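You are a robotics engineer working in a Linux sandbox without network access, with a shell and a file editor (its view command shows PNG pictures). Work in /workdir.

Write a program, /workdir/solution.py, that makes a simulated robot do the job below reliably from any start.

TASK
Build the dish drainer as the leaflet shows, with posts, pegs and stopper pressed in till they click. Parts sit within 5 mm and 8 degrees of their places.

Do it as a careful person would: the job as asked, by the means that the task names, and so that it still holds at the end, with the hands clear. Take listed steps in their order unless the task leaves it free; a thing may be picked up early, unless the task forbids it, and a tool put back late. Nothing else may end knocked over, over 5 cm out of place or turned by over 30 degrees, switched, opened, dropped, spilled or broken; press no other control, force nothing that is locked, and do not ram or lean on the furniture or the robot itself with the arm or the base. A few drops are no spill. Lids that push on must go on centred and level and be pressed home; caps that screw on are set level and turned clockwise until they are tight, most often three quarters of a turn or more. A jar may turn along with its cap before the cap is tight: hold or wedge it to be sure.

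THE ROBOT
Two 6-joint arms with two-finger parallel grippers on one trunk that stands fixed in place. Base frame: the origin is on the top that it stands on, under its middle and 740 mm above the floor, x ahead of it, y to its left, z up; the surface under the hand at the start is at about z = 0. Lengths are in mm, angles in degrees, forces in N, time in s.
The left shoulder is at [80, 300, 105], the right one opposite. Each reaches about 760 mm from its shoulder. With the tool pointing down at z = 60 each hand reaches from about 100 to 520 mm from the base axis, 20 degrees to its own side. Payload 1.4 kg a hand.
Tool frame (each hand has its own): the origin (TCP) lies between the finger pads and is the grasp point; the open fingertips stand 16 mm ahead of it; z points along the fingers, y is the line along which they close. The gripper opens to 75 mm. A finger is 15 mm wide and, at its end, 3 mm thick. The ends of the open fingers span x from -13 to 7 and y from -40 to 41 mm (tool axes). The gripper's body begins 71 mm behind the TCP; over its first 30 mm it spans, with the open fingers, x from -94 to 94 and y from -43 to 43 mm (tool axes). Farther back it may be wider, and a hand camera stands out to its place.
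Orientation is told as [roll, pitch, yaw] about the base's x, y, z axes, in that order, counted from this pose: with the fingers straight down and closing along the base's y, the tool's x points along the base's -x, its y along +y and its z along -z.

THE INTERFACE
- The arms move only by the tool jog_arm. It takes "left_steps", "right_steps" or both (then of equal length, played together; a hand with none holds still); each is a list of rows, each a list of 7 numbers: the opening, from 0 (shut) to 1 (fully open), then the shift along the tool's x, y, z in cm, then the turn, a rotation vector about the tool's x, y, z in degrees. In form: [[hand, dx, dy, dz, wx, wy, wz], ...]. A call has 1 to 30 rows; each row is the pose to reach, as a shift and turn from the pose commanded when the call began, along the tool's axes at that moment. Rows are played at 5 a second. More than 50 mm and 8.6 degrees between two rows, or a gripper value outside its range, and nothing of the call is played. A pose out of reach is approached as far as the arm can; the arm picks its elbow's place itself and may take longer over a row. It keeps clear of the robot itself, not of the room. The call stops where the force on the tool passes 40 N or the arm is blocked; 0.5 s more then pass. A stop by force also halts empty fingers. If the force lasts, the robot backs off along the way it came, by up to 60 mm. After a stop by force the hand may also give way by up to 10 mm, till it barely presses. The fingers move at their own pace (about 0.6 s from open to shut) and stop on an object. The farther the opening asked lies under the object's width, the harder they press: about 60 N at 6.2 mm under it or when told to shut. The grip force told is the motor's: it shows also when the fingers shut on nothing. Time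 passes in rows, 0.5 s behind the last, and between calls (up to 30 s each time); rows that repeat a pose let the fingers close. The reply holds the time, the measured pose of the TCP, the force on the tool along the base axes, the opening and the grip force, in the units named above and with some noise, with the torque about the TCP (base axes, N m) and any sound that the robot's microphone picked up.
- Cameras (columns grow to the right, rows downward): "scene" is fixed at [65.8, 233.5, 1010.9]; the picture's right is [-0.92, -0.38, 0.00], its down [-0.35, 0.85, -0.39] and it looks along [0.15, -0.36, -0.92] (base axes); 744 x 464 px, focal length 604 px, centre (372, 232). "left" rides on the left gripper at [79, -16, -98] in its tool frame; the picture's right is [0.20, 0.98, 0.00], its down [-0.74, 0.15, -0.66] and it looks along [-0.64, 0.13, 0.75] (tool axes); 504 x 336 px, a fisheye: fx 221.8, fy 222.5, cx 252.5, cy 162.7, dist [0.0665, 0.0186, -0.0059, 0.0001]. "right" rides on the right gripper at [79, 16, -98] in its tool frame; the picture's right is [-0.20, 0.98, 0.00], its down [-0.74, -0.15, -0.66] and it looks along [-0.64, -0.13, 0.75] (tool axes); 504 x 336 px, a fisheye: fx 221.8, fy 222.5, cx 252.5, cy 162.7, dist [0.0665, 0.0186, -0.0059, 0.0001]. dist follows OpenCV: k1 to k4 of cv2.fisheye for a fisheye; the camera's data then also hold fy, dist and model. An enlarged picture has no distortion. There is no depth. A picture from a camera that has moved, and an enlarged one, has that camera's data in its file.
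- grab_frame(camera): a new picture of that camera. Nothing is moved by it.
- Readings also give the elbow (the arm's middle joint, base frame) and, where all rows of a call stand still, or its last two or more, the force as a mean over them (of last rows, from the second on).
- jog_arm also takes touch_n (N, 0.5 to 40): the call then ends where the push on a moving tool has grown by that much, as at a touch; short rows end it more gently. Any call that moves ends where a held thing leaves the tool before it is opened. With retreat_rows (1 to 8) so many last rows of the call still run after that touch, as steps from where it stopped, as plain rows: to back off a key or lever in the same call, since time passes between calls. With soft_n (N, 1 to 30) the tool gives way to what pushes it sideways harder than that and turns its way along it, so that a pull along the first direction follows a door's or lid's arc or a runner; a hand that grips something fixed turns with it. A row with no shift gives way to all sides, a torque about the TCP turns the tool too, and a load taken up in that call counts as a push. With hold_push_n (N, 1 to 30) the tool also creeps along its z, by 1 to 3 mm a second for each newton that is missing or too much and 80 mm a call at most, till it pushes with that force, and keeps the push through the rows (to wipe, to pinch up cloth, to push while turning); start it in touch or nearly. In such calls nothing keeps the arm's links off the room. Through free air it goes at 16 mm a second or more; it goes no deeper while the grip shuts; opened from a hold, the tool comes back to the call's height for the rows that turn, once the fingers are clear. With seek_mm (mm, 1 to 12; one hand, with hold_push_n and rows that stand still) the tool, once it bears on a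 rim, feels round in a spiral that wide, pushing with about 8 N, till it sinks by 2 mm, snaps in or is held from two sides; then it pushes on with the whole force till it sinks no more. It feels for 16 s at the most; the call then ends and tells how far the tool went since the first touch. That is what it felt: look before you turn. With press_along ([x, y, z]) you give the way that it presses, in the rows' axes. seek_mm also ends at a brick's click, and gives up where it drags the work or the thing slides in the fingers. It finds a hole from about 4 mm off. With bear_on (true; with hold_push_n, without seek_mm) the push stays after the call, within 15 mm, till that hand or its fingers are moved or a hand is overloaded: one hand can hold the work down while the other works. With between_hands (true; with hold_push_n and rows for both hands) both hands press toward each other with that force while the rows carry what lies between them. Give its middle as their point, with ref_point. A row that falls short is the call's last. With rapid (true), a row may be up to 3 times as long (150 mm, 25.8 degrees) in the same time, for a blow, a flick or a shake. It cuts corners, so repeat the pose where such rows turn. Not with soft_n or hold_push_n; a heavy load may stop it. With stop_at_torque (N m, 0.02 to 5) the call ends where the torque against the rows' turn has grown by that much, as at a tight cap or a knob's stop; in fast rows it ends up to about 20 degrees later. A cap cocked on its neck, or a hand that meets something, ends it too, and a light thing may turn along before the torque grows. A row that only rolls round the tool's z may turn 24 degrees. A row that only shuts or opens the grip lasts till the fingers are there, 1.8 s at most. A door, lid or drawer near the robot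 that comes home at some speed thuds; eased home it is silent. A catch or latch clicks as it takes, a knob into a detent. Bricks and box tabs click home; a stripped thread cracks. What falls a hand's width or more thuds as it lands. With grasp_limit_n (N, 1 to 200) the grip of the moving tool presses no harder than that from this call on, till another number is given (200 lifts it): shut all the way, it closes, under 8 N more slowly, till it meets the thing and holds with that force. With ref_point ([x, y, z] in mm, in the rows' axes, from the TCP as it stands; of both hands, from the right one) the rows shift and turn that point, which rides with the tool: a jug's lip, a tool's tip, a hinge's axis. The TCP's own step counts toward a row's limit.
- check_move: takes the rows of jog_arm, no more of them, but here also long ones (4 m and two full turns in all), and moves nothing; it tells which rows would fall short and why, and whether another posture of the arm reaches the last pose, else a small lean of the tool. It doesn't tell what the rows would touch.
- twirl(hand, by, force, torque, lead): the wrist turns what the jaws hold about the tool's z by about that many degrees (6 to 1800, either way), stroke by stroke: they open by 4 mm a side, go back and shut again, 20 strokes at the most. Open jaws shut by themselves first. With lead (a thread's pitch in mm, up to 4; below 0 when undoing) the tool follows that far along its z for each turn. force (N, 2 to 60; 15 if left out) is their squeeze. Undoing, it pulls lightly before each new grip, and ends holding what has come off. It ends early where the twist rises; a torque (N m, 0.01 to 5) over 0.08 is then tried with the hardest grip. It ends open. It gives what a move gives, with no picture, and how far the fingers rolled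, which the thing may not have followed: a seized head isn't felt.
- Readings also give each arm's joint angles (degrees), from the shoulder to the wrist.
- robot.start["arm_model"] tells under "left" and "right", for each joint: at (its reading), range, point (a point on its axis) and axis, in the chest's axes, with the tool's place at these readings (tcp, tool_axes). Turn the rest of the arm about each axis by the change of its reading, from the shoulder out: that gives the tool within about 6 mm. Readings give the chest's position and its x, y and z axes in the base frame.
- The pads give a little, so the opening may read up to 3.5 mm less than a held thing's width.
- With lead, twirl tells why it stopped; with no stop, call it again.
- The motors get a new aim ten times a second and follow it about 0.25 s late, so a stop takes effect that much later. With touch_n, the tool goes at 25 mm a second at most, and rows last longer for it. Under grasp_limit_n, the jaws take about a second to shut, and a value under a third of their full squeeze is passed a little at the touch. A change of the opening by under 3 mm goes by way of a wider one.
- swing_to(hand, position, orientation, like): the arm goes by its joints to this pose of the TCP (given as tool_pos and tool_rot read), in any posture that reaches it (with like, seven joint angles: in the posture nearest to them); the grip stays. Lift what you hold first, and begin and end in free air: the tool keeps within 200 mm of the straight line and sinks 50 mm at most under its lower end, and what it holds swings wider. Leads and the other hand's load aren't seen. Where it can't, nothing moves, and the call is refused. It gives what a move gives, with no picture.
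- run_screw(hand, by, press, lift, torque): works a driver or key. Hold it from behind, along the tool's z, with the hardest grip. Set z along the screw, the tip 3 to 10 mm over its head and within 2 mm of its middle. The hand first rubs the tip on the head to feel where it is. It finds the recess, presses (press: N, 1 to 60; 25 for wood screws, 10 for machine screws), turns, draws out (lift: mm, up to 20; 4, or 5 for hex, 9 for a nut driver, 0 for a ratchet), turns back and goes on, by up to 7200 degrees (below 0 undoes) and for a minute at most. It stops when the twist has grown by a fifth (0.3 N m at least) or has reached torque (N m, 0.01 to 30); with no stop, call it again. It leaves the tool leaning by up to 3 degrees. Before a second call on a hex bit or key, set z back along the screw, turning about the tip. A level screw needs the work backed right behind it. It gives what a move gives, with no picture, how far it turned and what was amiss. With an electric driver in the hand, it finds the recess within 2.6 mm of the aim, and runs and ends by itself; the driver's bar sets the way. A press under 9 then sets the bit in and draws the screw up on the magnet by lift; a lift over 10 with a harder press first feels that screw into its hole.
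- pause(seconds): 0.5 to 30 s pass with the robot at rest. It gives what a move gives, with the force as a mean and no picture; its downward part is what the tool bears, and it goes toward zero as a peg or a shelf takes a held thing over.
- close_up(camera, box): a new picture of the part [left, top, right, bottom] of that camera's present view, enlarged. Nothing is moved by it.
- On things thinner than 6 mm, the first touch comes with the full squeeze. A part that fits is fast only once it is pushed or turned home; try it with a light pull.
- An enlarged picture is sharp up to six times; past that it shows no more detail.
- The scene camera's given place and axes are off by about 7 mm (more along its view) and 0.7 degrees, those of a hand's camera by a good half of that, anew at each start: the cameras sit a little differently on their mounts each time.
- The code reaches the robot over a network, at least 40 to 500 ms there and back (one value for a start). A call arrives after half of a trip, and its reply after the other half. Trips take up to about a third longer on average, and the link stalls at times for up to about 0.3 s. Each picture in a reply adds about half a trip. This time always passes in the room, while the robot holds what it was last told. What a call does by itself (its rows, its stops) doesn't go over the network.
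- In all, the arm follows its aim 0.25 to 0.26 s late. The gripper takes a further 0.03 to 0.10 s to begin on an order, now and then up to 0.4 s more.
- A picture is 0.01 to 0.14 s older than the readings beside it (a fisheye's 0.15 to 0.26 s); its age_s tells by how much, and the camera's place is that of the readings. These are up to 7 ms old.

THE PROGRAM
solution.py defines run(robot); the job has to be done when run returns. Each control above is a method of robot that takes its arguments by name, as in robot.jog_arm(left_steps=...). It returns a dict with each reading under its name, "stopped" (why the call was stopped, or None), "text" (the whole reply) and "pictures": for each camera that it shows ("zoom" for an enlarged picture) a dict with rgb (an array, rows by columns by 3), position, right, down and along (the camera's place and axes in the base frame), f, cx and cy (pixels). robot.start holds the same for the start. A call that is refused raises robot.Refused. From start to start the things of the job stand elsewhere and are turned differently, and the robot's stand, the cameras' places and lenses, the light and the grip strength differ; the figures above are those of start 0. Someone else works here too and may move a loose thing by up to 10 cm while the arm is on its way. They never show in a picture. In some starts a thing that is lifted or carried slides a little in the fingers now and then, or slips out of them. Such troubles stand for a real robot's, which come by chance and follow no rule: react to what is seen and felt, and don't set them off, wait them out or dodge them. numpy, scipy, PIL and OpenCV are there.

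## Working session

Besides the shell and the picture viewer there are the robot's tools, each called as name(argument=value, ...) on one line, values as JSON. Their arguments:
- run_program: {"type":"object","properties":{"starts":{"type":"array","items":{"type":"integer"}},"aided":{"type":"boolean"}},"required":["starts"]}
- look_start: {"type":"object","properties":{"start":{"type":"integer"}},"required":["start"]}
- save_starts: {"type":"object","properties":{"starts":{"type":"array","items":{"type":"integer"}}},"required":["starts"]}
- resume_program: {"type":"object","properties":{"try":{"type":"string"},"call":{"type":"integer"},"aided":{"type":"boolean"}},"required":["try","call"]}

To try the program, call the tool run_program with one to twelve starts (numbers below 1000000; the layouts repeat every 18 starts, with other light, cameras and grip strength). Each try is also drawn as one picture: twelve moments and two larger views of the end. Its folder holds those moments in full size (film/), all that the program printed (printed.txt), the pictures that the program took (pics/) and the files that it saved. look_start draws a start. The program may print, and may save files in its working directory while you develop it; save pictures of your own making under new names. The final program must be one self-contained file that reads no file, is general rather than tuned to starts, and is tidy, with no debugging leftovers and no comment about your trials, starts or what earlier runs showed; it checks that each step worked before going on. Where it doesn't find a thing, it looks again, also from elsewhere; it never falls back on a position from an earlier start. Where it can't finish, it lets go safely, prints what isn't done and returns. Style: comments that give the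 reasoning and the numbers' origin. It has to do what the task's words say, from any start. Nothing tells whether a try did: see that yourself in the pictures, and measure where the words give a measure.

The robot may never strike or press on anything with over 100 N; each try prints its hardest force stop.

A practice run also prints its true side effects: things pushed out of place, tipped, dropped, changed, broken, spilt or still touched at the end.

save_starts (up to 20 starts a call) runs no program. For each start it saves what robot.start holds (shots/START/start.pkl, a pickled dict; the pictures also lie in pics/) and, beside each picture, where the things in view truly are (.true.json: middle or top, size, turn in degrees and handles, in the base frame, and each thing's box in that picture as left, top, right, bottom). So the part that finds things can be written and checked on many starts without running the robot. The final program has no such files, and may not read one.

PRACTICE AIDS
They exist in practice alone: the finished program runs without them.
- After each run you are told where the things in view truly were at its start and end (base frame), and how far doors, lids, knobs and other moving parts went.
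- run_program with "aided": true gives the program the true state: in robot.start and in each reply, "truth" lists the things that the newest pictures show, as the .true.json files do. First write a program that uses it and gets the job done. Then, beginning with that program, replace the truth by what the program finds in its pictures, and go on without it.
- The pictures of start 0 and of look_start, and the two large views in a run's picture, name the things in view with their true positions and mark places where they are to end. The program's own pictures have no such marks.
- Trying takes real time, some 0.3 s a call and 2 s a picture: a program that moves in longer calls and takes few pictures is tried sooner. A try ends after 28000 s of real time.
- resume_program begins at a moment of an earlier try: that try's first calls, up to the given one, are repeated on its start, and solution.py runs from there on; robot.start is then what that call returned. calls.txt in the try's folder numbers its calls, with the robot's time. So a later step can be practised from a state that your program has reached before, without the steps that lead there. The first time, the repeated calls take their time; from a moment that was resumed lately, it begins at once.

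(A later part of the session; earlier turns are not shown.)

```bash
cd /workdir && cat src/e_world.py
```

```text
# ---------------------------------------------------------------- what is known
# The joints' readings are off by degrees and the cameras by millimetres, while the holes leave
# about 2 mm. So one Kalman filter holds all unknowns (each arm's errors, the cameras' mounts,
# every thing's pose), and each picture corrects them together.

class Belief:
    def __init__(self):
        self.x, self.P = np.zeros(0), np.zeros((0, 0))

    def add(self, cov, mean=0.0):
        """New unknowns; returns their indices."""
        own = len(self.x) + np.arange(len(cov))
        self.x, self.P = np.r_[self.x, mean + np.zeros(len(cov))], block_diag(self.P, cov)
        return own

    def fade(self, own, keep, cov):
        """Keeps a share of what is known about these unknowns and adds doubt."""
        self.x[own] *= keep
        self.P[own] *= np.reshape(keep, (-1, 1))
        self.P[:, own] *= keep
        self.P[np.ix_(own, own)] += cov

    def slope(self, model, used, x):
        """The pose that `model` gives for x, and how it moves with each of the unknowns used."""
        T, J = model(x), np.zeros((6, len(x)))
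        for i in used:
            y = x.copy()
            y[i] += 1e-5
            J[:, i] = twist(T, model(y)) / 1e-5
        return T, J

    def update(self, model, used, fit):
        """Takes in a fit of the pose that `model` predicts; iterated, as first guesses are far off."""
        # Lens and shape models are good to about 0.15 mm and 0.05 degrees, however many edges match.
        thin = np.linalg.inv(np.eye(6) + fit.info @ spread(0.15, 0.05))
        info, pull, x = thin @ fit.info, thin @ fit.pull, self.x
        for _ in range(4):
            T, J = self.slope(model, used, x)
            gain = self.P @ J.T @ np.linalg.inv(np.eye(6) + info @ J @ self.P @ J.T)
            last, x = x, self.x + gain @ (pull - info @ (twist(fit.T, T) + J @ (self.x - x)))
            if np.abs(J @ (x - last) * [1, 1, 1, 200, 200, 200]).max() < 1.0:
                break
        P = self.P - gain @ info @ J @ self.P
        self.x, self.P = x, (P + P.T) / 2


class Thing:
    """Sits at `local` in its parent's frame (the base frame without one), nudged by six unknowns."""

    def __init__(self, belief, kind, parent=None, local=None, cov=np.eye(6)):
        self.belief, self.kind = belief, kind
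        self.own = belief.add(cov)
        self.parent, self.local = parent, local
        self.hint = 0.0, None  # while it is sought: how likely a place is, and the place
        self.last = None       # its pose when it was lost; from then on it may lie in any way
        self.home = False      # it sits in its seat and needs nothing more
        self.given_up = False  # a whole search didn't find it

    def put(self, parent, local, cov):
        self.parent, self.local = parent, local
        self.belief.fade(self.own, 0.0, 0.0)
        self.loosen(cov)

    def loosen(self, cov):
        """Adds doubt. A round part's spin can't be seen and doesn't matter, so it is held still."""
        free = np.r_[np.ones(5), self.kind not in PLUGGED]
        self.belief.fade(self.own, 1.0, cov * np.outer(free, free))

    def lose(self):
        self.last = self.pose()
        self.hint = 1.0, apply(self.last, np.vstack(self.shape.pieces)).mean(0) * [1, 1, 0]
        self.parent, self.local, self.home = None, None, False

    @property
    def shape(self):
        laid = self.parent is None and self.known and self.local[2, 2] > 0.7
        state = 'sunk ' if isinstance(self.parent, Thing) else 'laid ' if laid else ''
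        return SHAPES.get(state + self.kind, SHAPES[self.kind])

    @property
    def astray(self):
        return self.last is not None and self.kind in FALLEN

    @property
    def known(self):
        return self.local is not None and (not isinstance(self.parent, Thing) or self.parent.known)

    def relative(self, x=None):
        return nudged(self.local, (self.belief.x if x is None else x)[self.own])

    def pose(self, x=None):
        return self.relative(x) if self.parent is None else self.parent.pose(x) @ self.relative(x)

    def unknowns(self):
        return self.own if self.parent is None else np.r_[self.own, self.parent.unknowns()]


def level(cov, T):
    """A covariance meant for an upright thing, for one that lies as T."""
    return moved_to(cov, pose(R=T[:3, :3].T))


class Arm:
    """An arm's readings and its errors. True angles = read angles + offset + sag + play + slack."""

    # Degrees, as hand pictures of the tray show them. Sag is per 100 mm of the hand's lever; play
    # counts against the last motion; slack is what is left over and changes with every move.
    OFFSET = [1.0, 1.0, 1.2, 2.0, 2.0, 2.0]
    SAG, SAG_DOUBT = [0, 0.05, 0.05, 0.8, 0.9, 0.2], [0.01, 0.15, 0.25, 0.4, 0.4, 0.3]
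    PLAY, PLAY_DOUBT = [-0.13, 0, 0, -0.03, -0.08, -0.05], [0.06, 0.03, 0.03, 0.05, 0.05, 0.04]
    SLACK = [0.08, 0.04, 0.04, 0.07, 0.07, 0.09]

    def __init__(self, belief, name, start):
        self.belief, self.name, self.base = belief, name, BASES[name]
        self.side = np.sign(self.base[1])
        doubts = np.radians(self.OFFSET + self.SAG_DOUBT + self.PLAY_DOUBT + self.SLACK)
        self.own = belief.add(np.diag(doubts ** 2), np.radians([0] * 6 + self.SAG + self.PLAY + [0] * 6))
        self.way = np.zeros(6)  # -1 to 1: on which side each joint's play is taken up
        self.read = read_pose(start, name)
        self.q = angles(self.base, self.read)
        self.lever = self.levers(self.q)
        self.opening = start[name + '_grip_width']
        mount = inv(self.read) @ View.placed(start['pictures'][name])
        self.camera = Thing(belief, 'camera', self, mount, spread(3.0, 0.4))
        self.held = None

    def levers(self, q):
        frames = links(self.base, q)
        weight_at = frames[6][..., :3, 3] - 120 * frames[6][..., :3, 2]
        return np.stack([np.cross(F[..., :3, axis], weight_at - F[..., :3, 3])[..., 2]
                         for F, (_, axis) in zip(frames, CHAIN)], -1) / -100

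    def error(self, lever, way, x=None):
        offset, sag, play, slack = (self.belief.x if x is None else x)[self.own].reshape(4, 6)
        return offset + sag * lever + play * way + slack

    def true_angles(self, x=None):
        return self.q + self.error(self.lever, self.way, x)

    def reading_for(self, q, way=0.0):
        """What the joints read when they truly stand at q."""
        return q - self.error(self.levers(q - self.belief.x[self.own[:6]]), way)

    def pose(self, x=None):
        return links(self.base, self.true_angles(x))[6]

    def unknowns(self):
        return self.own

    def pass_through(self, q):
        travel = np.degrees(np.abs(q - self.q))
        self.way = np.clip(self.way + np.degrees(q - self.q) / 0.15, -1, 1)
        keep = np.exp(-travel / 3)
        self.belief.fade(self.own[18:], keep, np.diag(np.radians(self.SLACK) ** 2 * (1 - keep ** 2)))
        # The offsets themselves differ a little from posture to posture.
        self.belief.fade(self.own[:6], 1.0, np.diag(np.radians(0.06) ** 2 * travel / 60))
        self.q = q

    def set_slack(self, degrees):
        """Starts the slack anew: wide while a touch may bend the arm, narrow afterwards."""
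        self.belief.fade(self.own[18:], 0.0, np.diag(np.radians(degrees) ** 2))

    def absorb(self, read):
        self.read = read
        self.pass_through(angles(self.base, read))
        self.lever = self.levers(self.q)

    def balls(self, q, opening):
        """The hand's balls and the links' balls at true angles q."""
        frames = links(self.base, q)
        hand = carried(frames[6], np.vstack([finger_balls(opening), palm_balls(opening, self.side)]))
        return hand, np.concatenate([carried(frames[k], b) for k, b in LINK_BALLS.items()], -2)

    def load(self):
        """The held part's balls in the tool's frame."""
        return carried(self.held.relative(), part_balls(self.held.kind)) if self.held else np.zeros((0, 4))

    def bulk(self, q, loaded=True):
        """The whole arm as a few big balls."""
        frames, half = links(self.base, q), self.opening / 2
        hand = [palm_balls(self.opening, self.side), [(-3, 0, 0, half + 16), (-15, 0, -32, half + 28)]]
        return np.concatenate([carried(frames[6], np.vstack(hand + [self.load()] * loaded))]
                              + [carried(frames[k], b) for k, b in LINK_BALLS.items()], -2)


class Shot:
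    """A picture, its camera, and where the robot itself is in the way. Good until that camera moves."""

    def __init__(self, world, name, pic, whole=None):
        self.name, self.pic, self.view = name, pic, View(pic, whole and whole.view.gain)
        self.arm = world.arms.get(name)
        self.camera = self.arm.camera if self.arm else world.scene
        self.aim = inv(whole.view.given) @ self.view.given if whole else np.eye(4)
        mask = np.zeros((self.view.h, self.view.w), np.uint8)
        back = inv(self.pose())
        for arm in world.arms.values():
            hand, limbs = arm.balls(arm.true_angles(), arm.opening)
            if arm is self.arm:
                fingers = Shape('black', finger_pieces(arm.opening) + [block(48, 75, -100, -62, at=(-42, 0))])
                for _, _, uv in silhouettes(self.view, fingers, back @ arm.pose()):
                    cv2.fillPoly(mask, [uv], 1, shift=4)
                    cv2.polylines(mask, [uv], True, 1, int(self.view.f[0] / 60), shift=4)
            balls = carried(back, limbs[:6] if arm is self.arm else np.vstack([hand, limbs]))
            balls = balls[balls[:, 2] > balls[:, 3]]
            far = balls[:, 2] if self.view.dist is None else np.linalg.norm(balls[:, :3], axis=1)
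            radii = self.view.f[0] * (balls[:, 3] + 4) / far
            for uv, r in zip(np.clip(self.view.project(balls[:, :3]), -4000, 4000), radii):
                cv2.circle(mask, (int(uv[0]), int(uv[1])), int(r + 1), 1, -1)
        self.blocked = mask > 0

    def fill_from(self, earlier):
        """Fills in what the arms hide now from an earlier picture of the same fixed camera."""
        now, then = (np.minimum(cv2.distanceTransform((~s.blocked).astype(np.uint8), cv2.DIST_L2, 3), 30)
                     for s in (self, earlier))
        both = (now >= 30) & (then >= 30)
        old = earlier.view.rgb * self.view.rgb[both].mean(0) / earlier.view.rgb[both].mean(0)
        share = cv2.blur((then > now).astype(np.float32), (5, 5))[..., None]
        rgb = np.clip(share * old + (1 - share) * self.view.rgb, 0, 255).astype(np.uint8)
        self.view, self.blocked = View({**self.pic, 'rgb': rgb}), self.blocked & earlier.blocked
        return self

    def pose(self, x=None):
        return self.camera.pose(x) @ self.aim

    def pixels(self, points):
        return self.view.project(apply(inv(self.pose()), points))

    def shows(self, points):
        """Which points lie in the picture, with no arm in front."""
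        uv = self.pixels(points)
        ahead = apply(inv(self.pose()), points)[..., 2] > 10
        px = np.clip(uv, 0, [self.view.w - 1, self.view.h - 1]).astype(int)
        return ahead & self.view.inside(uv) & ~self.blocked[px[..., 1], px[..., 0]]

    def on_level(self, uv, z):
        """Where the rays through these pixels meet the height z."""
        C = self.pose()
        d = self.view.rays(uv) @ C[:3, :3].T
        return C[:3, 3] + d * ((z - C[2, 3]) / np.minimum(d[..., 2:], -0.05))


KIT = {'tray': 1, 'leaflet': 1, 'holder': 1, 'rack': 1, 'long rail': 2, 'short rail': 2, 'cup': 2, 'stopper': 1,
       'hoop': 6, 'post': 4, 'peg': 2}


class World:
    def __init__(self, start):
        self.belief = Belief()
        self.arms = {name: Arm(self.belief, name, start) for name in BASES}
        self.scene = Thing(self.belief, 'camera', None, View.placed(start['pictures']['scene']), spread((6, 6, 9), 0.7))
        self.things = [Thing(self.belief, kind) for kind, count in KIT.items() for _ in range(count)]
        self.tray, self.leaflet, self.holder, self.rack = self.things[:4]
        for part, place in zip(self.all('post') + self.all('peg'), HOLDER_PLACES[1:]):
            part.put(self.holder, place, IN_HOLE[part.kind])
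        for part, place in zip(self.all('hoop'), RACK_PLACES):
            part.put(self.rack, place, IN_HOLE[part.kind])
        # The jars and the wall are kept as rays of the scene camera, so that they follow its corrections.
        self.jar_rays, self.wall_rays = [], []

    def rays_to(self, points):
        return list(apply(inv(self.scene.pose()), np.reshape(points, (-1, 3))))

    def on_rays(self, rays, z):
        C = self.scene.pose()
        return [C[:3, 3] + d * (z - C[2, 3]) / d[2] for d in np.reshape(rays, (-1, 3)) @ C[:3, :3].T]

    @property
    def jars(self):
        return self.on_rays(self.jar_rays, JAR_LID)

    @property
    def wall(self):
        """Two points on the foot of the wall that bounds the table on the right, if it was seen."""
        return self.on_rays(self.wall_rays, 0.0)

    def right_edge(self):
        return np.mean(self.wall, 0)[1] if self.wall else -740.0

    def all(self, kind):
        return [t for t in self.things if t.kind == kind]

    def known(self):
        return [t for t in self.things if t.known]

    def loose(self):
        """The things that stand on the table by themselves, or are to be sought there."""
        return [t for t in self.things if t.parent is None]

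    def standing_in(self, thing):
        return [t for t in self.things if t.parent is thing]

    def other(self, arm):
        return next(a for a in self.arms.values() if a is not arm)

    def free_places(self, part):
        """The places in the tray, the rack or the holder that fit this part and are empty."""
        places = [(self.tray, seat) for kind, seat in SEATS if kind == part.kind]
        places += [(self.rack, seat) for seat in RACK_PLACES if part.kind == 'hoop']
        places += [(self.holder, seat) for seat in HOLDER_PLACES if part.kind in PLUGGED]
        return [(board, seat) for board, seat in places if board.known and self.occupant(board, seat) is None]

    def occupant(self, board, seat):
        return next((t for t in self.standing_in(board) if gap(t.local, seat)[0] < 1), None)

    def done(self, seat):
        part = self.occupant(self.tray, seat)
        return part is not None and part.home

    def left_edge(self):
        """Where the neighbouring kit begins."""
        return min([jar[1] for jar in self.jars] + [570]) + 30

    def absorb(self, reply):
        for name, arm in self.arms.items():
            arm.absorb(read_pose(reply, name))
            arm.opening = reply[name + '_grip_width']

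    def doubt(self, arm, q, thing):
        """By how many mm the thing's place would be unsure, seen from the hand in posture q."""
        lever = arm.levers(q)
        reading = q - arm.error(lever, 0.0)
        _, J = self.belief.slope(lambda x: inv(links(arm.base, reading + arm.error(lever, 0.0, x))[6]) @ thing.pose(x),
                                 np.union1d(arm.own, thing.unknowns()), self.belief.x)
        return math.sqrt(np.trace(J[:3] @ self.belief.P @ J[:3].T))

    def hiding(self, shot, T, size, but=()):
        """Silhouettes of the things that may hide or border something of that size at camera-frame pose T."""
        back, layers = inv(shot.pose()), []
        for other in self.known():
            S = back @ other.pose()
            apart = math.acos(min(float(unit(S[:3, 3]) @ unit(T[:3, 3])), 1.0))
            reach = size / np.linalg.norm(T[:3, 3]) + extent(other.shape) / np.linalg.norm(S[:3, 3])
            if other not in but and other.kind != 'leaflet' and apart < reach:
                layers.append((other.shape.colour, silhouettes(shot.view, other.shape, S)))
        return layers

    def match(self, shot, thing, extra=0.0, along=(), cov=None):
        """Fits a thing, and the things `along` with it, near where it is believed to be."""
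        prior, J = self.belief.slope(*self.model(shot, thing), self.belief.x)
        body = Body(thing.shape, *[(t.shape, inv(thing.pose()) @ t.pose()) for t in along])
        others = self.hiding(shot, prior, extent(thing.shape), [thing, *along])
        if cov is None:
            cov = J @ self.belief.P @ J.T + spread(0.2, 0.1) + extra
        return locate(shot.view, body, prior, cov, others, shot.blocked)

    @staticmethod
    def model(shot, thing):
        return (lambda x: inv(shot.pose(x)) @ thing.pose(x)), np.union1d(shot.camera.unknowns(), thing.unknowns())

    def accept(self, shot, thing, fit):
        self.belief.update(*self.model(shot, thing), fit)

    def calibrate(self, shot):
        """The fingers' outline tells how the camera sits on the hand."""
        arm = shot.arm
        prior, J = self.belief.slope(*self.model(shot, arm), self.belief.x)
        below = np.zeros_like(shot.blocked)
        below[int(0.68 * shot.view.h):] = True  # there the fingers merge with the gripper's body
        fit = locate(shot.view, Body(Shape('black', finger_pieces(arm.opening))), prior,
                     J @ self.belief.P @ J.T, (), below)
        if fit.share > 0.5:
            self.accept(shot, arm, fit)
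        return fit


def extent(shape):
    return max(float(np.linalg.norm(piece, axis=1).max()) for piece in shape.pieces)
```

```bash
cd /workdir && cat src/f_find.py src/h_hand.py
```

```text
# ---------------------------------------------------------------- finding things
# A picture is laid flat onto the table, where a thing's footprint is sought by its colour. Each
# such guess then has to pass a fit of the thing's edges.

CELL = 3.0
GRID = np.stack(np.meshgrid(np.arange(-150, 750, CELL), np.arange(-900, 650, CELL), indexing='ij'), -1)
ON_TABLE = spread((40, 40, 0.2), (0.1, 0.1, 20))
ANYHOW = spread((40, 40, 10), (10, 10, 20))
TUMBLED = spread((7, 7, 8), (9, 9, 8))
CLOSE = 400.0  # from this near, a picture tells how a part lies
LEAST_SHARE = {'leaflet': 0.5, 'rack': 0.45, 'holder': 0.42, 'long rail': 0.75, 'short rail': 0.75}


def from_above(shot, image, z):
    """The image laid onto the level z; 0 where that level isn't seen, or only at a flat angle."""
    points = np.dstack([GRID, np.full(GRID.shape[:2], float(z))])
    steep = unit(points - shot.pose()[:3, 3])[..., 2] < -0.3
    return look_up(image.astype(np.float32), shot.pixels(points)) * (shot.shows(points) & steep)


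def unexplained(world, shot, colour=None):
    """The pixels that neither the robot nor a known thing (of that colour, if one is given) accounts for."""
    mask = shot.blocked.astype(np.uint8)
    back = inv(shot.pose())
    robot = Shape('black', [apply(T, block(h[0] + r, h[1] + r, -h[2] - r, h[2] + r))
                            for T, h, r in FEET['left'] + FEET['right'] + MAST[1:]] + [turned((52, 0), (52, 40))])
    shapes = [(t.shape, t.pose()) for t in world.known() if colour is None or t.shape.colour in (colour, 'paper')]
    shapes += [(SHAPES['jar'], flat(x, y)) for x, y, _ in world.jars]
    for shape, T in shapes + [(robot, np.eye(4))]:
        for _, _, uv in silhouettes(shot.view, shape, back @ T):
            cv2.fillPoly(mask, [uv], 1, shift=4)
            cv2.polylines(mask, [uv], True, 1, 3, shift=4)
    return mask == 0


def colour_from_above(world, shot, colour, z, free):
    top = from_above(shot, shot.view.colour(colour) * free, z) * (GRID[..., 1] < world.left_edge())
    if colour == 'white':  # the table may shine as brightly, so only brighter than its surroundings counts
        light = from_above(shot, shot.view.img.min(-1), z)
        around = cv2.medianBlur(np.clip(light * 100, 0, 255).astype(np.uint8), 27) / 100
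        top *= soft(light / np.maximum(around, 0.4), 1.05, 1.3)
    return top.astype(np.float32)


def footprints(top, shape, rest=np.eye(4), most=3, span=180):
    """Poses at which the shape, resting so and seen from above, fills with the score in `top` and its border doesn't."""
    corners = [apply(rest, piece)[:, :2] for piece in shape.pieces]
    reach = int(max(np.linalg.norm(c, axis=1).max() for c in corners)) + 14
    plan = np.zeros((2 * reach + 1, 2 * reach + 1), np.uint8)  # 1 mm a pixel
    for c in corners:
        cv2.fillPoly(plan, [cv2.convexHull(np.round(c + reach).astype(np.int32))], 1)
    outside = cv2.distanceTransform(1 - plan, cv2.DIST_L2, 3) - cv2.distanceTransform(plan, cv2.DIST_L2, 3)
    n = int(reach / CELL)
    cells = np.stack(np.meshgrid(*[np.arange(-n, n + 1) * CELL] * 2, indexing='ij'), -1)
    best, best_yaw = np.zeros(top.shape, np.float32), np.zeros(top.shape)
    # From one turn to the next, the far ends move by a third of the shape's thickness.
    for yaw in np.arange(0, span, np.clip(math.degrees(-0.65 * outside.min() / reach), 2, 6)):
        out = look_up(outside, cells @ rz(yaw)[:2, :2] + reach)
        inner, border = soft(out, 1, -2), soft(out, 1, 4) * soft(out, 12, 9)
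        score = cv2.filter2D(top, -1, (inner / inner.sum() - 0.6 * border / border.sum()).astype(np.float32),
                             borderType=cv2.BORDER_CONSTANT)
        best_yaw[score > best] = yaw
        best = np.maximum(best, score)
    found, box = [], np.abs(np.vstack(corners)).max(0) + [0, 9]
    while len(found) < most and best.max() > 0.25:
        at = np.unravel_index(best.argmax(), best.shape)
        found.append(flat(*GRID[at], best_yaw[at]))
        best[(np.abs((GRID - GRID[at]) @ found[-1][:2, :2]) < box).all(-1)] = 0
    return found


def patches(shot, score, z, least, most):
    """Middles, on the level z, of the patches whose area as seen (mm²) lies between the bounds."""
    count, _, stats, middles = cv2.connectedComponentsWithStats((score > 0.5).astype(np.uint8))
    found = []
    for k in 1 + np.argsort(-stats[1:, cv2.CC_STAT_AREA])[:60]:
        p = shot.on_level(middles[k], z)
        area = stats[k, cv2.CC_STAT_AREA] * (np.linalg.norm(p - shot.pose()[:3, 3]) / shot.view.f[0]) ** 2
        if least < area < most and -130 < p[0] < 720 and -900 < p[1] < 650:
            found.append(p)
    return found


def standing_poses(world, shot, kind, free):
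    """Where this picture suggests a thing of that kind, standing on the table as it was laid out."""
    view, shape = shot.view, SHAPES[kind]
    if kind == 'leaflet':  # it stands behind the tray
        return [flat(world.tray.pose()[0, 3] + 135, world.tray.pose()[1, 3] + y) for y in (-120, -40, 40, 120)]
    if kind == 'cup':
        return [flat(p[0], p[1], yaw) for p in patches(shot, view.colour('pink') * free, 45, 900, 16000)[:2]
                for yaw in range(0, 180, 30)]
    if kind == 'stopper':
        return [flat(p[0], p[1]) for p in patches(shot, view.colour('black') * free, 22, 170, 1000)
                if world.right_edge() + 5 < p[1] < world.left_edge()][:8]
    if kind in RAILS:
        return footprints(colour_from_above(world, shot, 'white', RAIL, free), shape)
    if kind == 'rack':  # the hoops cut the wood into stripes
        top = cv2.morphologyEx(colour_from_above(world, shot, 'wood', 25, free), cv2.MORPH_CLOSE, np.ones((7, 7), np.uint8))
        return [T @ flat(x, 0) for T in footprints(top, shape, most=1) for x in (0, -30, 30)]
    if kind in ('tray', 'holder'):
        colours, z = (['teal'], 12) if kind == 'tray' else (['wood', 'yellow', 'purple'], 21)
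        top = sum(colour_from_above(world, shot, colour, z, free) for colour in colours)
        return [T @ flat(0, 0, turn) for T in footprints(top, shape, most=2) for turn in (0, 180)]
    return []


def fallen_poses(world, shot, kind, free):
    """Where this picture suggests a part of that kind that has toppled."""
    found = []
    for rest in FALLEN.get(kind, []):
        height = apply(rest, np.vstack(SHAPES[kind].pieces))[:, 2].max()
        top = colour_from_above(world, shot, SHAPES[kind].colour, 0.6 * height, free)
        found += [T @ flat(0, 0, turn) @ rest for T in footprints(top, SHAPES[kind], rest, 2, 360) for turn in (0, 180)]
    return found


def whole(world, shot, thing, T):
    """Whether enough of the thing is in sight at pose T to tell it from look-alikes."""
    if thing.kind in RAILS and T[2, 2] > 0.7:  # rails differ only in length: both holes must show, and white all between
        hole = TIPS[thing.kind][0, 0]
        points = apply(T, [[(x, 0, RAIL) for x in (-hole, *np.linspace(10 - hole, hole - 10, 40), hole)]])
        light = look_up(shot.view.img.min(-1), shot.pixels(points))[0]
        dips = sorted([light[0] / light[2], light[-1] / light[-3]])  # a far hole is blurred and paler
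        return bool(shot.shows(points).all() and dips[0] < 0.8 and dips[1] < 0.9
                    and (np.abs(np.diff(np.log(light[1:-1] + 0.05))) < 0.15).all())
    for part in world.standing_in(thing):  # a row of like parts also fits when it is off by one
        S = inv(shot.pose()) @ T @ part.relative()
        fit = refine(shot.view, Body(part.shape), S, S, spread(0.6, 1.5), (), shot.blocked, (2, 2))
        if fit.share < 0.2 and thing is not world.tray:
            return False
    corners = np.vstack(thing.shape.pieces)
    return shot.shows(apply(T, corners)).mean() > {'leaflet': 0.2, 'tray': 0.45}.get(thing.kind, 0.7)


def search_holes(world, shot, part):
    """A part that was dropped may have fallen into a hole or onto its pins."""
    doubt = IN_HOLE[part.kind] + spread((0, 0, 1.2), 0)  # a plug that hasn't clicked sits higher
    for board, seat in world.free_places(part):
        there = board.pose() @ seat
        if np.linalg.norm((there - part.last)[:2, 3]) < 50 and gap(there, shot.pose())[0] < CLOSE:
            part.put(board, seat, doubt)
            fit = world.match(shot, part)
            log('  try hole', part.kind, there[:3, 3], round(fit.share, 2), fit.count)  # dbg
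            if fit.share > 0.62 and fit.count >= 15:
                world.accept(shot, part, fit)
                part.home = board is world.tray and part.kind not in PLUGGED
                return True
            part.parent, part.local = None, None
    return False


def search(world, shot, thing):
    """Looks for a thing whose place isn't known. A likely one that isn't in plain view is noted as a hint."""
    kind, astray, along, best = thing.kind, thing.astray, world.standing_in(thing), None
    if astray and search_holes(world, shot, thing):
        return True
    free = unexplained(world, shot, thing.shape.colour if astray else None)
    flat_doubt = spread((30, 50, 3), (0.7, 1, 2)) if kind == 'leaflet' else spread((7, 7, 4), (0.7, 0.7, 6))
    poses = standing_poses(world, shot, kind, free) + (fallen_poses(world, shot, kind, free) if astray else [])
    tries = [(T, flat_doubt, ON_TABLE, 1.0) for T in poses]
    if astray:  # it may also be where it was, or rest on other things; on the table is likelier
        eye = shot.pose()[:3, 3]
        lifted = [pose((eye - T[:3, 3]) * 14 / eye[2]) @ T for T in poses]
        tries += [(T, TUMBLED, ANYHOW, 0.8) for T in [thing.last] + lifted]
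    for T, doubt, cov, favour in tries:
        thing.put(None, T, 0 * cov)
        fit = world.match(shot, thing, along=along, cov=level(doubt, T))
        there = shot.pose() @ fit.T
        taken = any(t is not thing and t.known and gap(t.pose(), there)[0] < 15 for t in world.all(kind))
        likely = fit.share > LEAST_SHARE.get(kind, 0.6) and fit.count >= 9 and not taken
        good = likely and whole(world, shot, thing, there) and not (astray and np.linalg.norm(fit.T[:3, 3]) > CLOSE)
        merit = favour * fit.count * fit.share ** 2
        if kind in RAILS and T[2, 2] < 0.7:  # on its side it has more edges to match, but no holes to prove it
            merit *= 0.4
        if fit.share > 0.4: log('  try', kind, T[:3, 3], T[:3, 2], '->', there[:3, 3], there[:3, 2], round(yaw_of(there)), round(fit.share, 2), fit.count, favour, good)  # dbg
        if likely and not good and merit > thing.hint[0]:
            thing.hint = merit, apply(there, np.vstack(thing.shape.pieces)).mean(0)
        if good and (best is None or merit > best[0]):
            if cov is ON_TABLE:  # it stays flat on the table, whatever the camera's error makes of it
                turn = yaw_of(there @ inv(T))
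                there = flat(*there[:2, 3], turn, T[2, 3]) @ pose(R=T[:3, :3])
            best = merit, fit, there, cov
            if fit.share > 0.85 and not astray and kind not in ('cup', 'leaflet'):
                break
    thing.local = None
    if best is not None:
        _, fit, there, cov = best
        thing.put(None, there, level(cov, there))
        if kind != 'leaflet':  # only an obstacle, and not measured well enough to correct a camera
            world.accept(shot, thing, fit)
    return thing.known


def find_jars(world, shot):
    """The neighbouring kit's jars, by their blue lids."""
    for p in patches(shot, shot.view.colour('blue') * ~shot.blocked, JAR_LID, 1300, 6000):
        if p[0] < 600 and unit(p - shot.pose()[:3, 3])[2] < -0.5:
            world.jar_rays = world.rays_to([jar for jar in world.jars if np.linalg.norm(jar - p) > 50] + [p])


def find_wall(world, shot):
    """The table ends at a wall on the right, about along x. The wall is yellower than the table."""
    img = shot.view.img
    seen = from_above(shot, unexplained(world, shot) & (np.ptp(img, axis=-1) < 0.25 * img.max(-1)), 0) > 0.99
    warmth = from_above(shot, (img[..., 1] - img[..., 2]) / (img[..., 1] + 0.05), 0)
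    rows = (GRID[:, 0, 0] > -60) & (GRID[:, 0, 0] < 600)
    x, y = GRID[rows, 0, 0] - 300, GRID[0, 3:-3, 1]
    both = (seen[:, :-6] & seen[:, 6:])[rows] & (y < BASES['right'][1] - 110)
    steps = np.clip(warmth[:, :-6] - warmth[:, 6:], -0.05, 0.05)[rows] * both
    best = 0.012  # a weaker step may be the table's own mottling
    for slope in np.linspace(-0.04, 0.04, 9):
        columns = np.clip(np.arange(len(y)) + np.round(slope * x / CELL).astype(int)[:, None], 0, len(y) - 1)
        step = np.take_along_axis(steps, columns, 1).sum(0) / (np.take_along_axis(both, columns, 1).sum(0) + 30)
        step *= 1 - 25 * slope ** 2  # a short piece of wall tells little about its direction
        if step.max() > best:
            best = step.max()
            middle = y[(np.abs(y - y[step.argmax()]) < 20) & (step > 0.7 * best)].mean()
            world.wall_rays = world.rays_to([(300 + d, middle + slope * d, 0) for d in (-200, 200)])
    log('  wall', world.wall, best)  # dbg


# ---------------------------------------------------------------- moving a hand

class Trouble(Exception):
    """A step didn't work; the text says why."""


class Hand:
    """Drives one arm to true poses, making up for its errors and for the friction in its joints."""

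    RUN_UP = np.radians([0.5, 0.35, 0.5, 0.8, 0.9, 1.2])  # more than each joint's friction and play

    def __init__(self, robot, world, name):
        self.robot, self.world, self.name, self.arm = robot, world, name, world.arms[name]
        self.command = self.arm.read   # rows count from the commanded pose, so it is kept track of
        self.grip, self.grasp = 75.0, None
        # A joint comes to rest short of its command by bias + way * band; both are learnt on the way.
        self.way, self.bias = np.zeros(6), np.zeros(6)
        self.band = np.radians([0.12, 0.2, 0.25, 0.4, 0.38, 0.6])
        self.reply, self.clicks = robot.start, 0

    def call(self, control, **args):
        try:
            self.reply = getattr(self.robot, control)(**args)
        except self.robot.Refused as why:
            raise Trouble(str(why)) from why
        self.world.absorb(self.reply)
        self.clicks += 'snap' in self.reply['text'] or 'click' in self.reply['text']
        return self.reply

    def force(self):
        return np.array(self.reply[self.name + '_ft_force'])

    def play(self, poses, **options):
        """Plays commanded poses as rows; returns why the robot stopped, or None."""
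        for k in range(0, len(poses), 30):
            steps = [inv(self.command) @ T for T in poses[k:k + 30]]
            rows = [[self.grip / 75, *(D[:3, 3] / 10), *np.degrees(rotvec(D))] for D in steps]
            reply = self.call('jog_arm', **{self.name + '_steps': np.array(rows).tolist()}, **options)
            stopped = reply['stopped'] or ('out of reach' if 'out of reach' in reply['text'] else None)
            self.command = poses[k + len(steps) - 1]
            if stopped and not options:
                log('  STOP', brief(reply['text']))  # dbg
                self.anchor()
            self.check_load()
            if stopped:
                return stopped
        return None

    def check_load(self):
        """Shut fingers that have lost their part close all the way."""
        part = self.arm.held
        if part and self.grip == 0 and self.arm.opening < self.grasp.width / 4:
            self.arm.held = None
            part.lose()
            raise Trouble('the %s slipped out of the fingers' % part.kind)

    def anchor(self):
        """After a push or a stop the commanded pose is unknown; a swing on the spot sets it anew."""
        T = self.arm.read
        try:
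            self.call('swing_to', hand=self.name, position=T[:3, 3].tolist(),
                      orientation=Rotation.from_matrix(T[:3, :3] @ DOWN).as_euler('xyz', degrees=True).tolist(),
                      like=list(self.reply[self.name + '_joint angles']))
        except Trouble:  # refused; after a stop the command is the reading anyway
            log('  swing refused')  # dbg
            pass
        self.command = T

    def follow(self, path, rest=4):
        """Goes through true postures, one a row, and comes to rest at the last."""
        arm, poses, goals = self.arm, [], []
        last, moved = arm.true_angles(), np.zeros(6, bool)
        for q in path:
            going = np.abs(q - last) > math.radians(0.03)
            self.way, last, moved = np.where(going, np.sign(q - last), self.way), np.where(going, q, last), moved | going
            goals.append(arm.reading_for(q, self.way))
            aim = goals[-1] + self.bias + self.way * self.band
            T = links(arm.base, aim)[6]
            before = poses[-1] if poses else self.command
            shift, turn = gap(before, T)
            n = int(max(shift / 45, turn / 8)) + 1  # a row may be 50 mm and 8.6 degrees
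            poses += [blend(before, T, (k + 1) / n) for k in range(n)]
        if len(goals) > 2:
            arm.pass_through(goals[len(goals) // 2])
            arm.pass_through(goals[-1] - self.way * math.radians(0.3) * moved)
        stopped = self.play(poses + poses[-1:] * rest)
        if stopped:
            raise Trouble(stopped)
        lag = goals[-1] - arm.q
        if rest >= 4: log('   lag', np.degrees(lag), self.way * moved, 'band', np.degrees(self.band), 'bias', np.degrees(self.bias), self.force())  # dbg
        if rest >= 4 and np.abs(lag).max() > math.radians(2.5):  # friction makes for 1 degree at the most
            raise Trouble('something holds the %s arm back' % self.name)
        if rest >= 4 and np.linalg.norm(self.force()) < 5:  # in touch, the lag tells nothing about friction
            surprise = np.clip(lag, -0.01, 0.01) * moved
            self.bias += 0.35 * surprise
            self.band = np.clip(self.band + 0.2 * self.way * surprise, 0.0005, 0.025)

    def straight(self, A, B, step):
        """True postures along the straight line from A to B, both included."""
        shift, turn = gap(A, B)
        n = int(max(shift, 3 * turn) / step) + 1
        path = angles(self.arm.base, np.array([blend(A, B, k / n) for k in range(n + 1)]))
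        if leeway(self.arm.reading_for(path[1:])).min() < -3:
            raise Trouble('out of reach')
        return path

    def line(self, T, step=10.0, rest=4):
        self.follow(self.straight(self.arm.pose(), T, step)[1:], rest)

    def approach(self, A, B, step=8.0):
        """Goes to A and on to B. Friction holds a joint short of its aim, so each gets a run-up from a known side."""
        path = self.straight(A, B, min(step, 0.6 * gap(A, B)[0]))
        travel = path[-1] - path[0]
        way = np.where(travel < -0.25 * self.RUN_UP, -1, 1)
        path[:2] -= np.outer([1, 0.5], way * np.maximum(self.RUN_UP - way * travel, 0))
        self.follow([*self.straight(self.arm.pose(), A, 12)[1:-1], path[0], *path])

    def rise(self, height):
        q, more = self.arm.true_angles(), height - self.arm.pose()[2, 3]
        if more > 0:
            self.follow(np.linspace(q, lifted(self.arm.base, q, more), int(more / 15) + 2)[1:], rest=0)

    def withdraw(self):
        """Gets up and away from wherever a step has failed."""
        arm = self.arm
        self.anchor()
        try:
            self.fingers(0.0 if arm.held else max(self.grip, min(arm.opening + 10, 75)))
            if arm.held or arm.pose()[2, 3] < 140:
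                self.line(raised(arm.pose(), 35) if arm.held else arm.pose() @ pose((0, 0, -35)), rest=0)
        except Trouble:  # the part is gone, or the arm is at a limit; the shoulder can still lift it
            pass
        self.rise(230 if arm.held else 190)

    def travel(self, goal, rest=4):
        """Moves to the true posture `goal` round all that is in the way, more slowly where it is tight."""
        arm = self.arm
        legs = Room(self.world, arm).route(arm.true_angles(), goal, max(self.grip, arm.opening), arm.load())
        if legs is None:
            raise Trouble('no free way for the %s arm' % self.name)
        path = []
        for q, gaps in legs:
            T = links(arm.base, q)[6]
            pace = np.clip(0.9 * np.array([gaps[max(k - 6, 0):k + 8].min() for k in range(len(q))]), 10, 36)
            rows = [max(d / v, a / 7, 60 * np.abs(b).max() / 8)
                    for (d, a), v, b in zip(map(gap, T, T[1:]), pace, np.diff(q, axis=0))]
            clock = np.r_[0, np.cumsum(rows)]
            ticks = np.linspace(0, clock[-1], int(clock[-1]) + 2)[1:]
            path += list(np.stack([np.interp(ticks, clock, q[:, j]) for j in range(6)], 1))
            path += path[-1:] * (2 if gaps[-1] < FAR else 0)  # the arm trails its command and would cut the corner
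        self.follow(path, rest)

    def downward(self):
        """The true way down, in the axes of the rows."""
        arm = self.arm
        lower = arm.reading_for(angles(arm.base, raised(arm.pose(), -12)), arm.way)
        return unit(self.command[:3, :3].T @ (links(arm.base, lower)[6] - arm.read)[:3, 3])

    def sink(self, depth):
        """Goes straight down and leaves the sideways aim alone, so that no joint has to turn back."""
        down = self.downward()
        poses = [self.command @ pose(d * down) for d in np.linspace(0, depth, int(abs(depth) / 4) + 2)[1:]]
        stopped = self.play(poses + poses[-1:] * 3)
        if stopped:
            raise Trouble(stopped)

    def push(self, force, rows, **options):
        """Presses straight down with that force."""
        self.play([self.command] * rows, hold_push_n=force, press_along=self.downward().tolist(), **options)

    def fingers(self, opening):
        self.grip = opening
        self.play([self.command] * 2)

    def let_go(self):
        self.arm.held = None
        self.fingers(self.grasp.opening)
```

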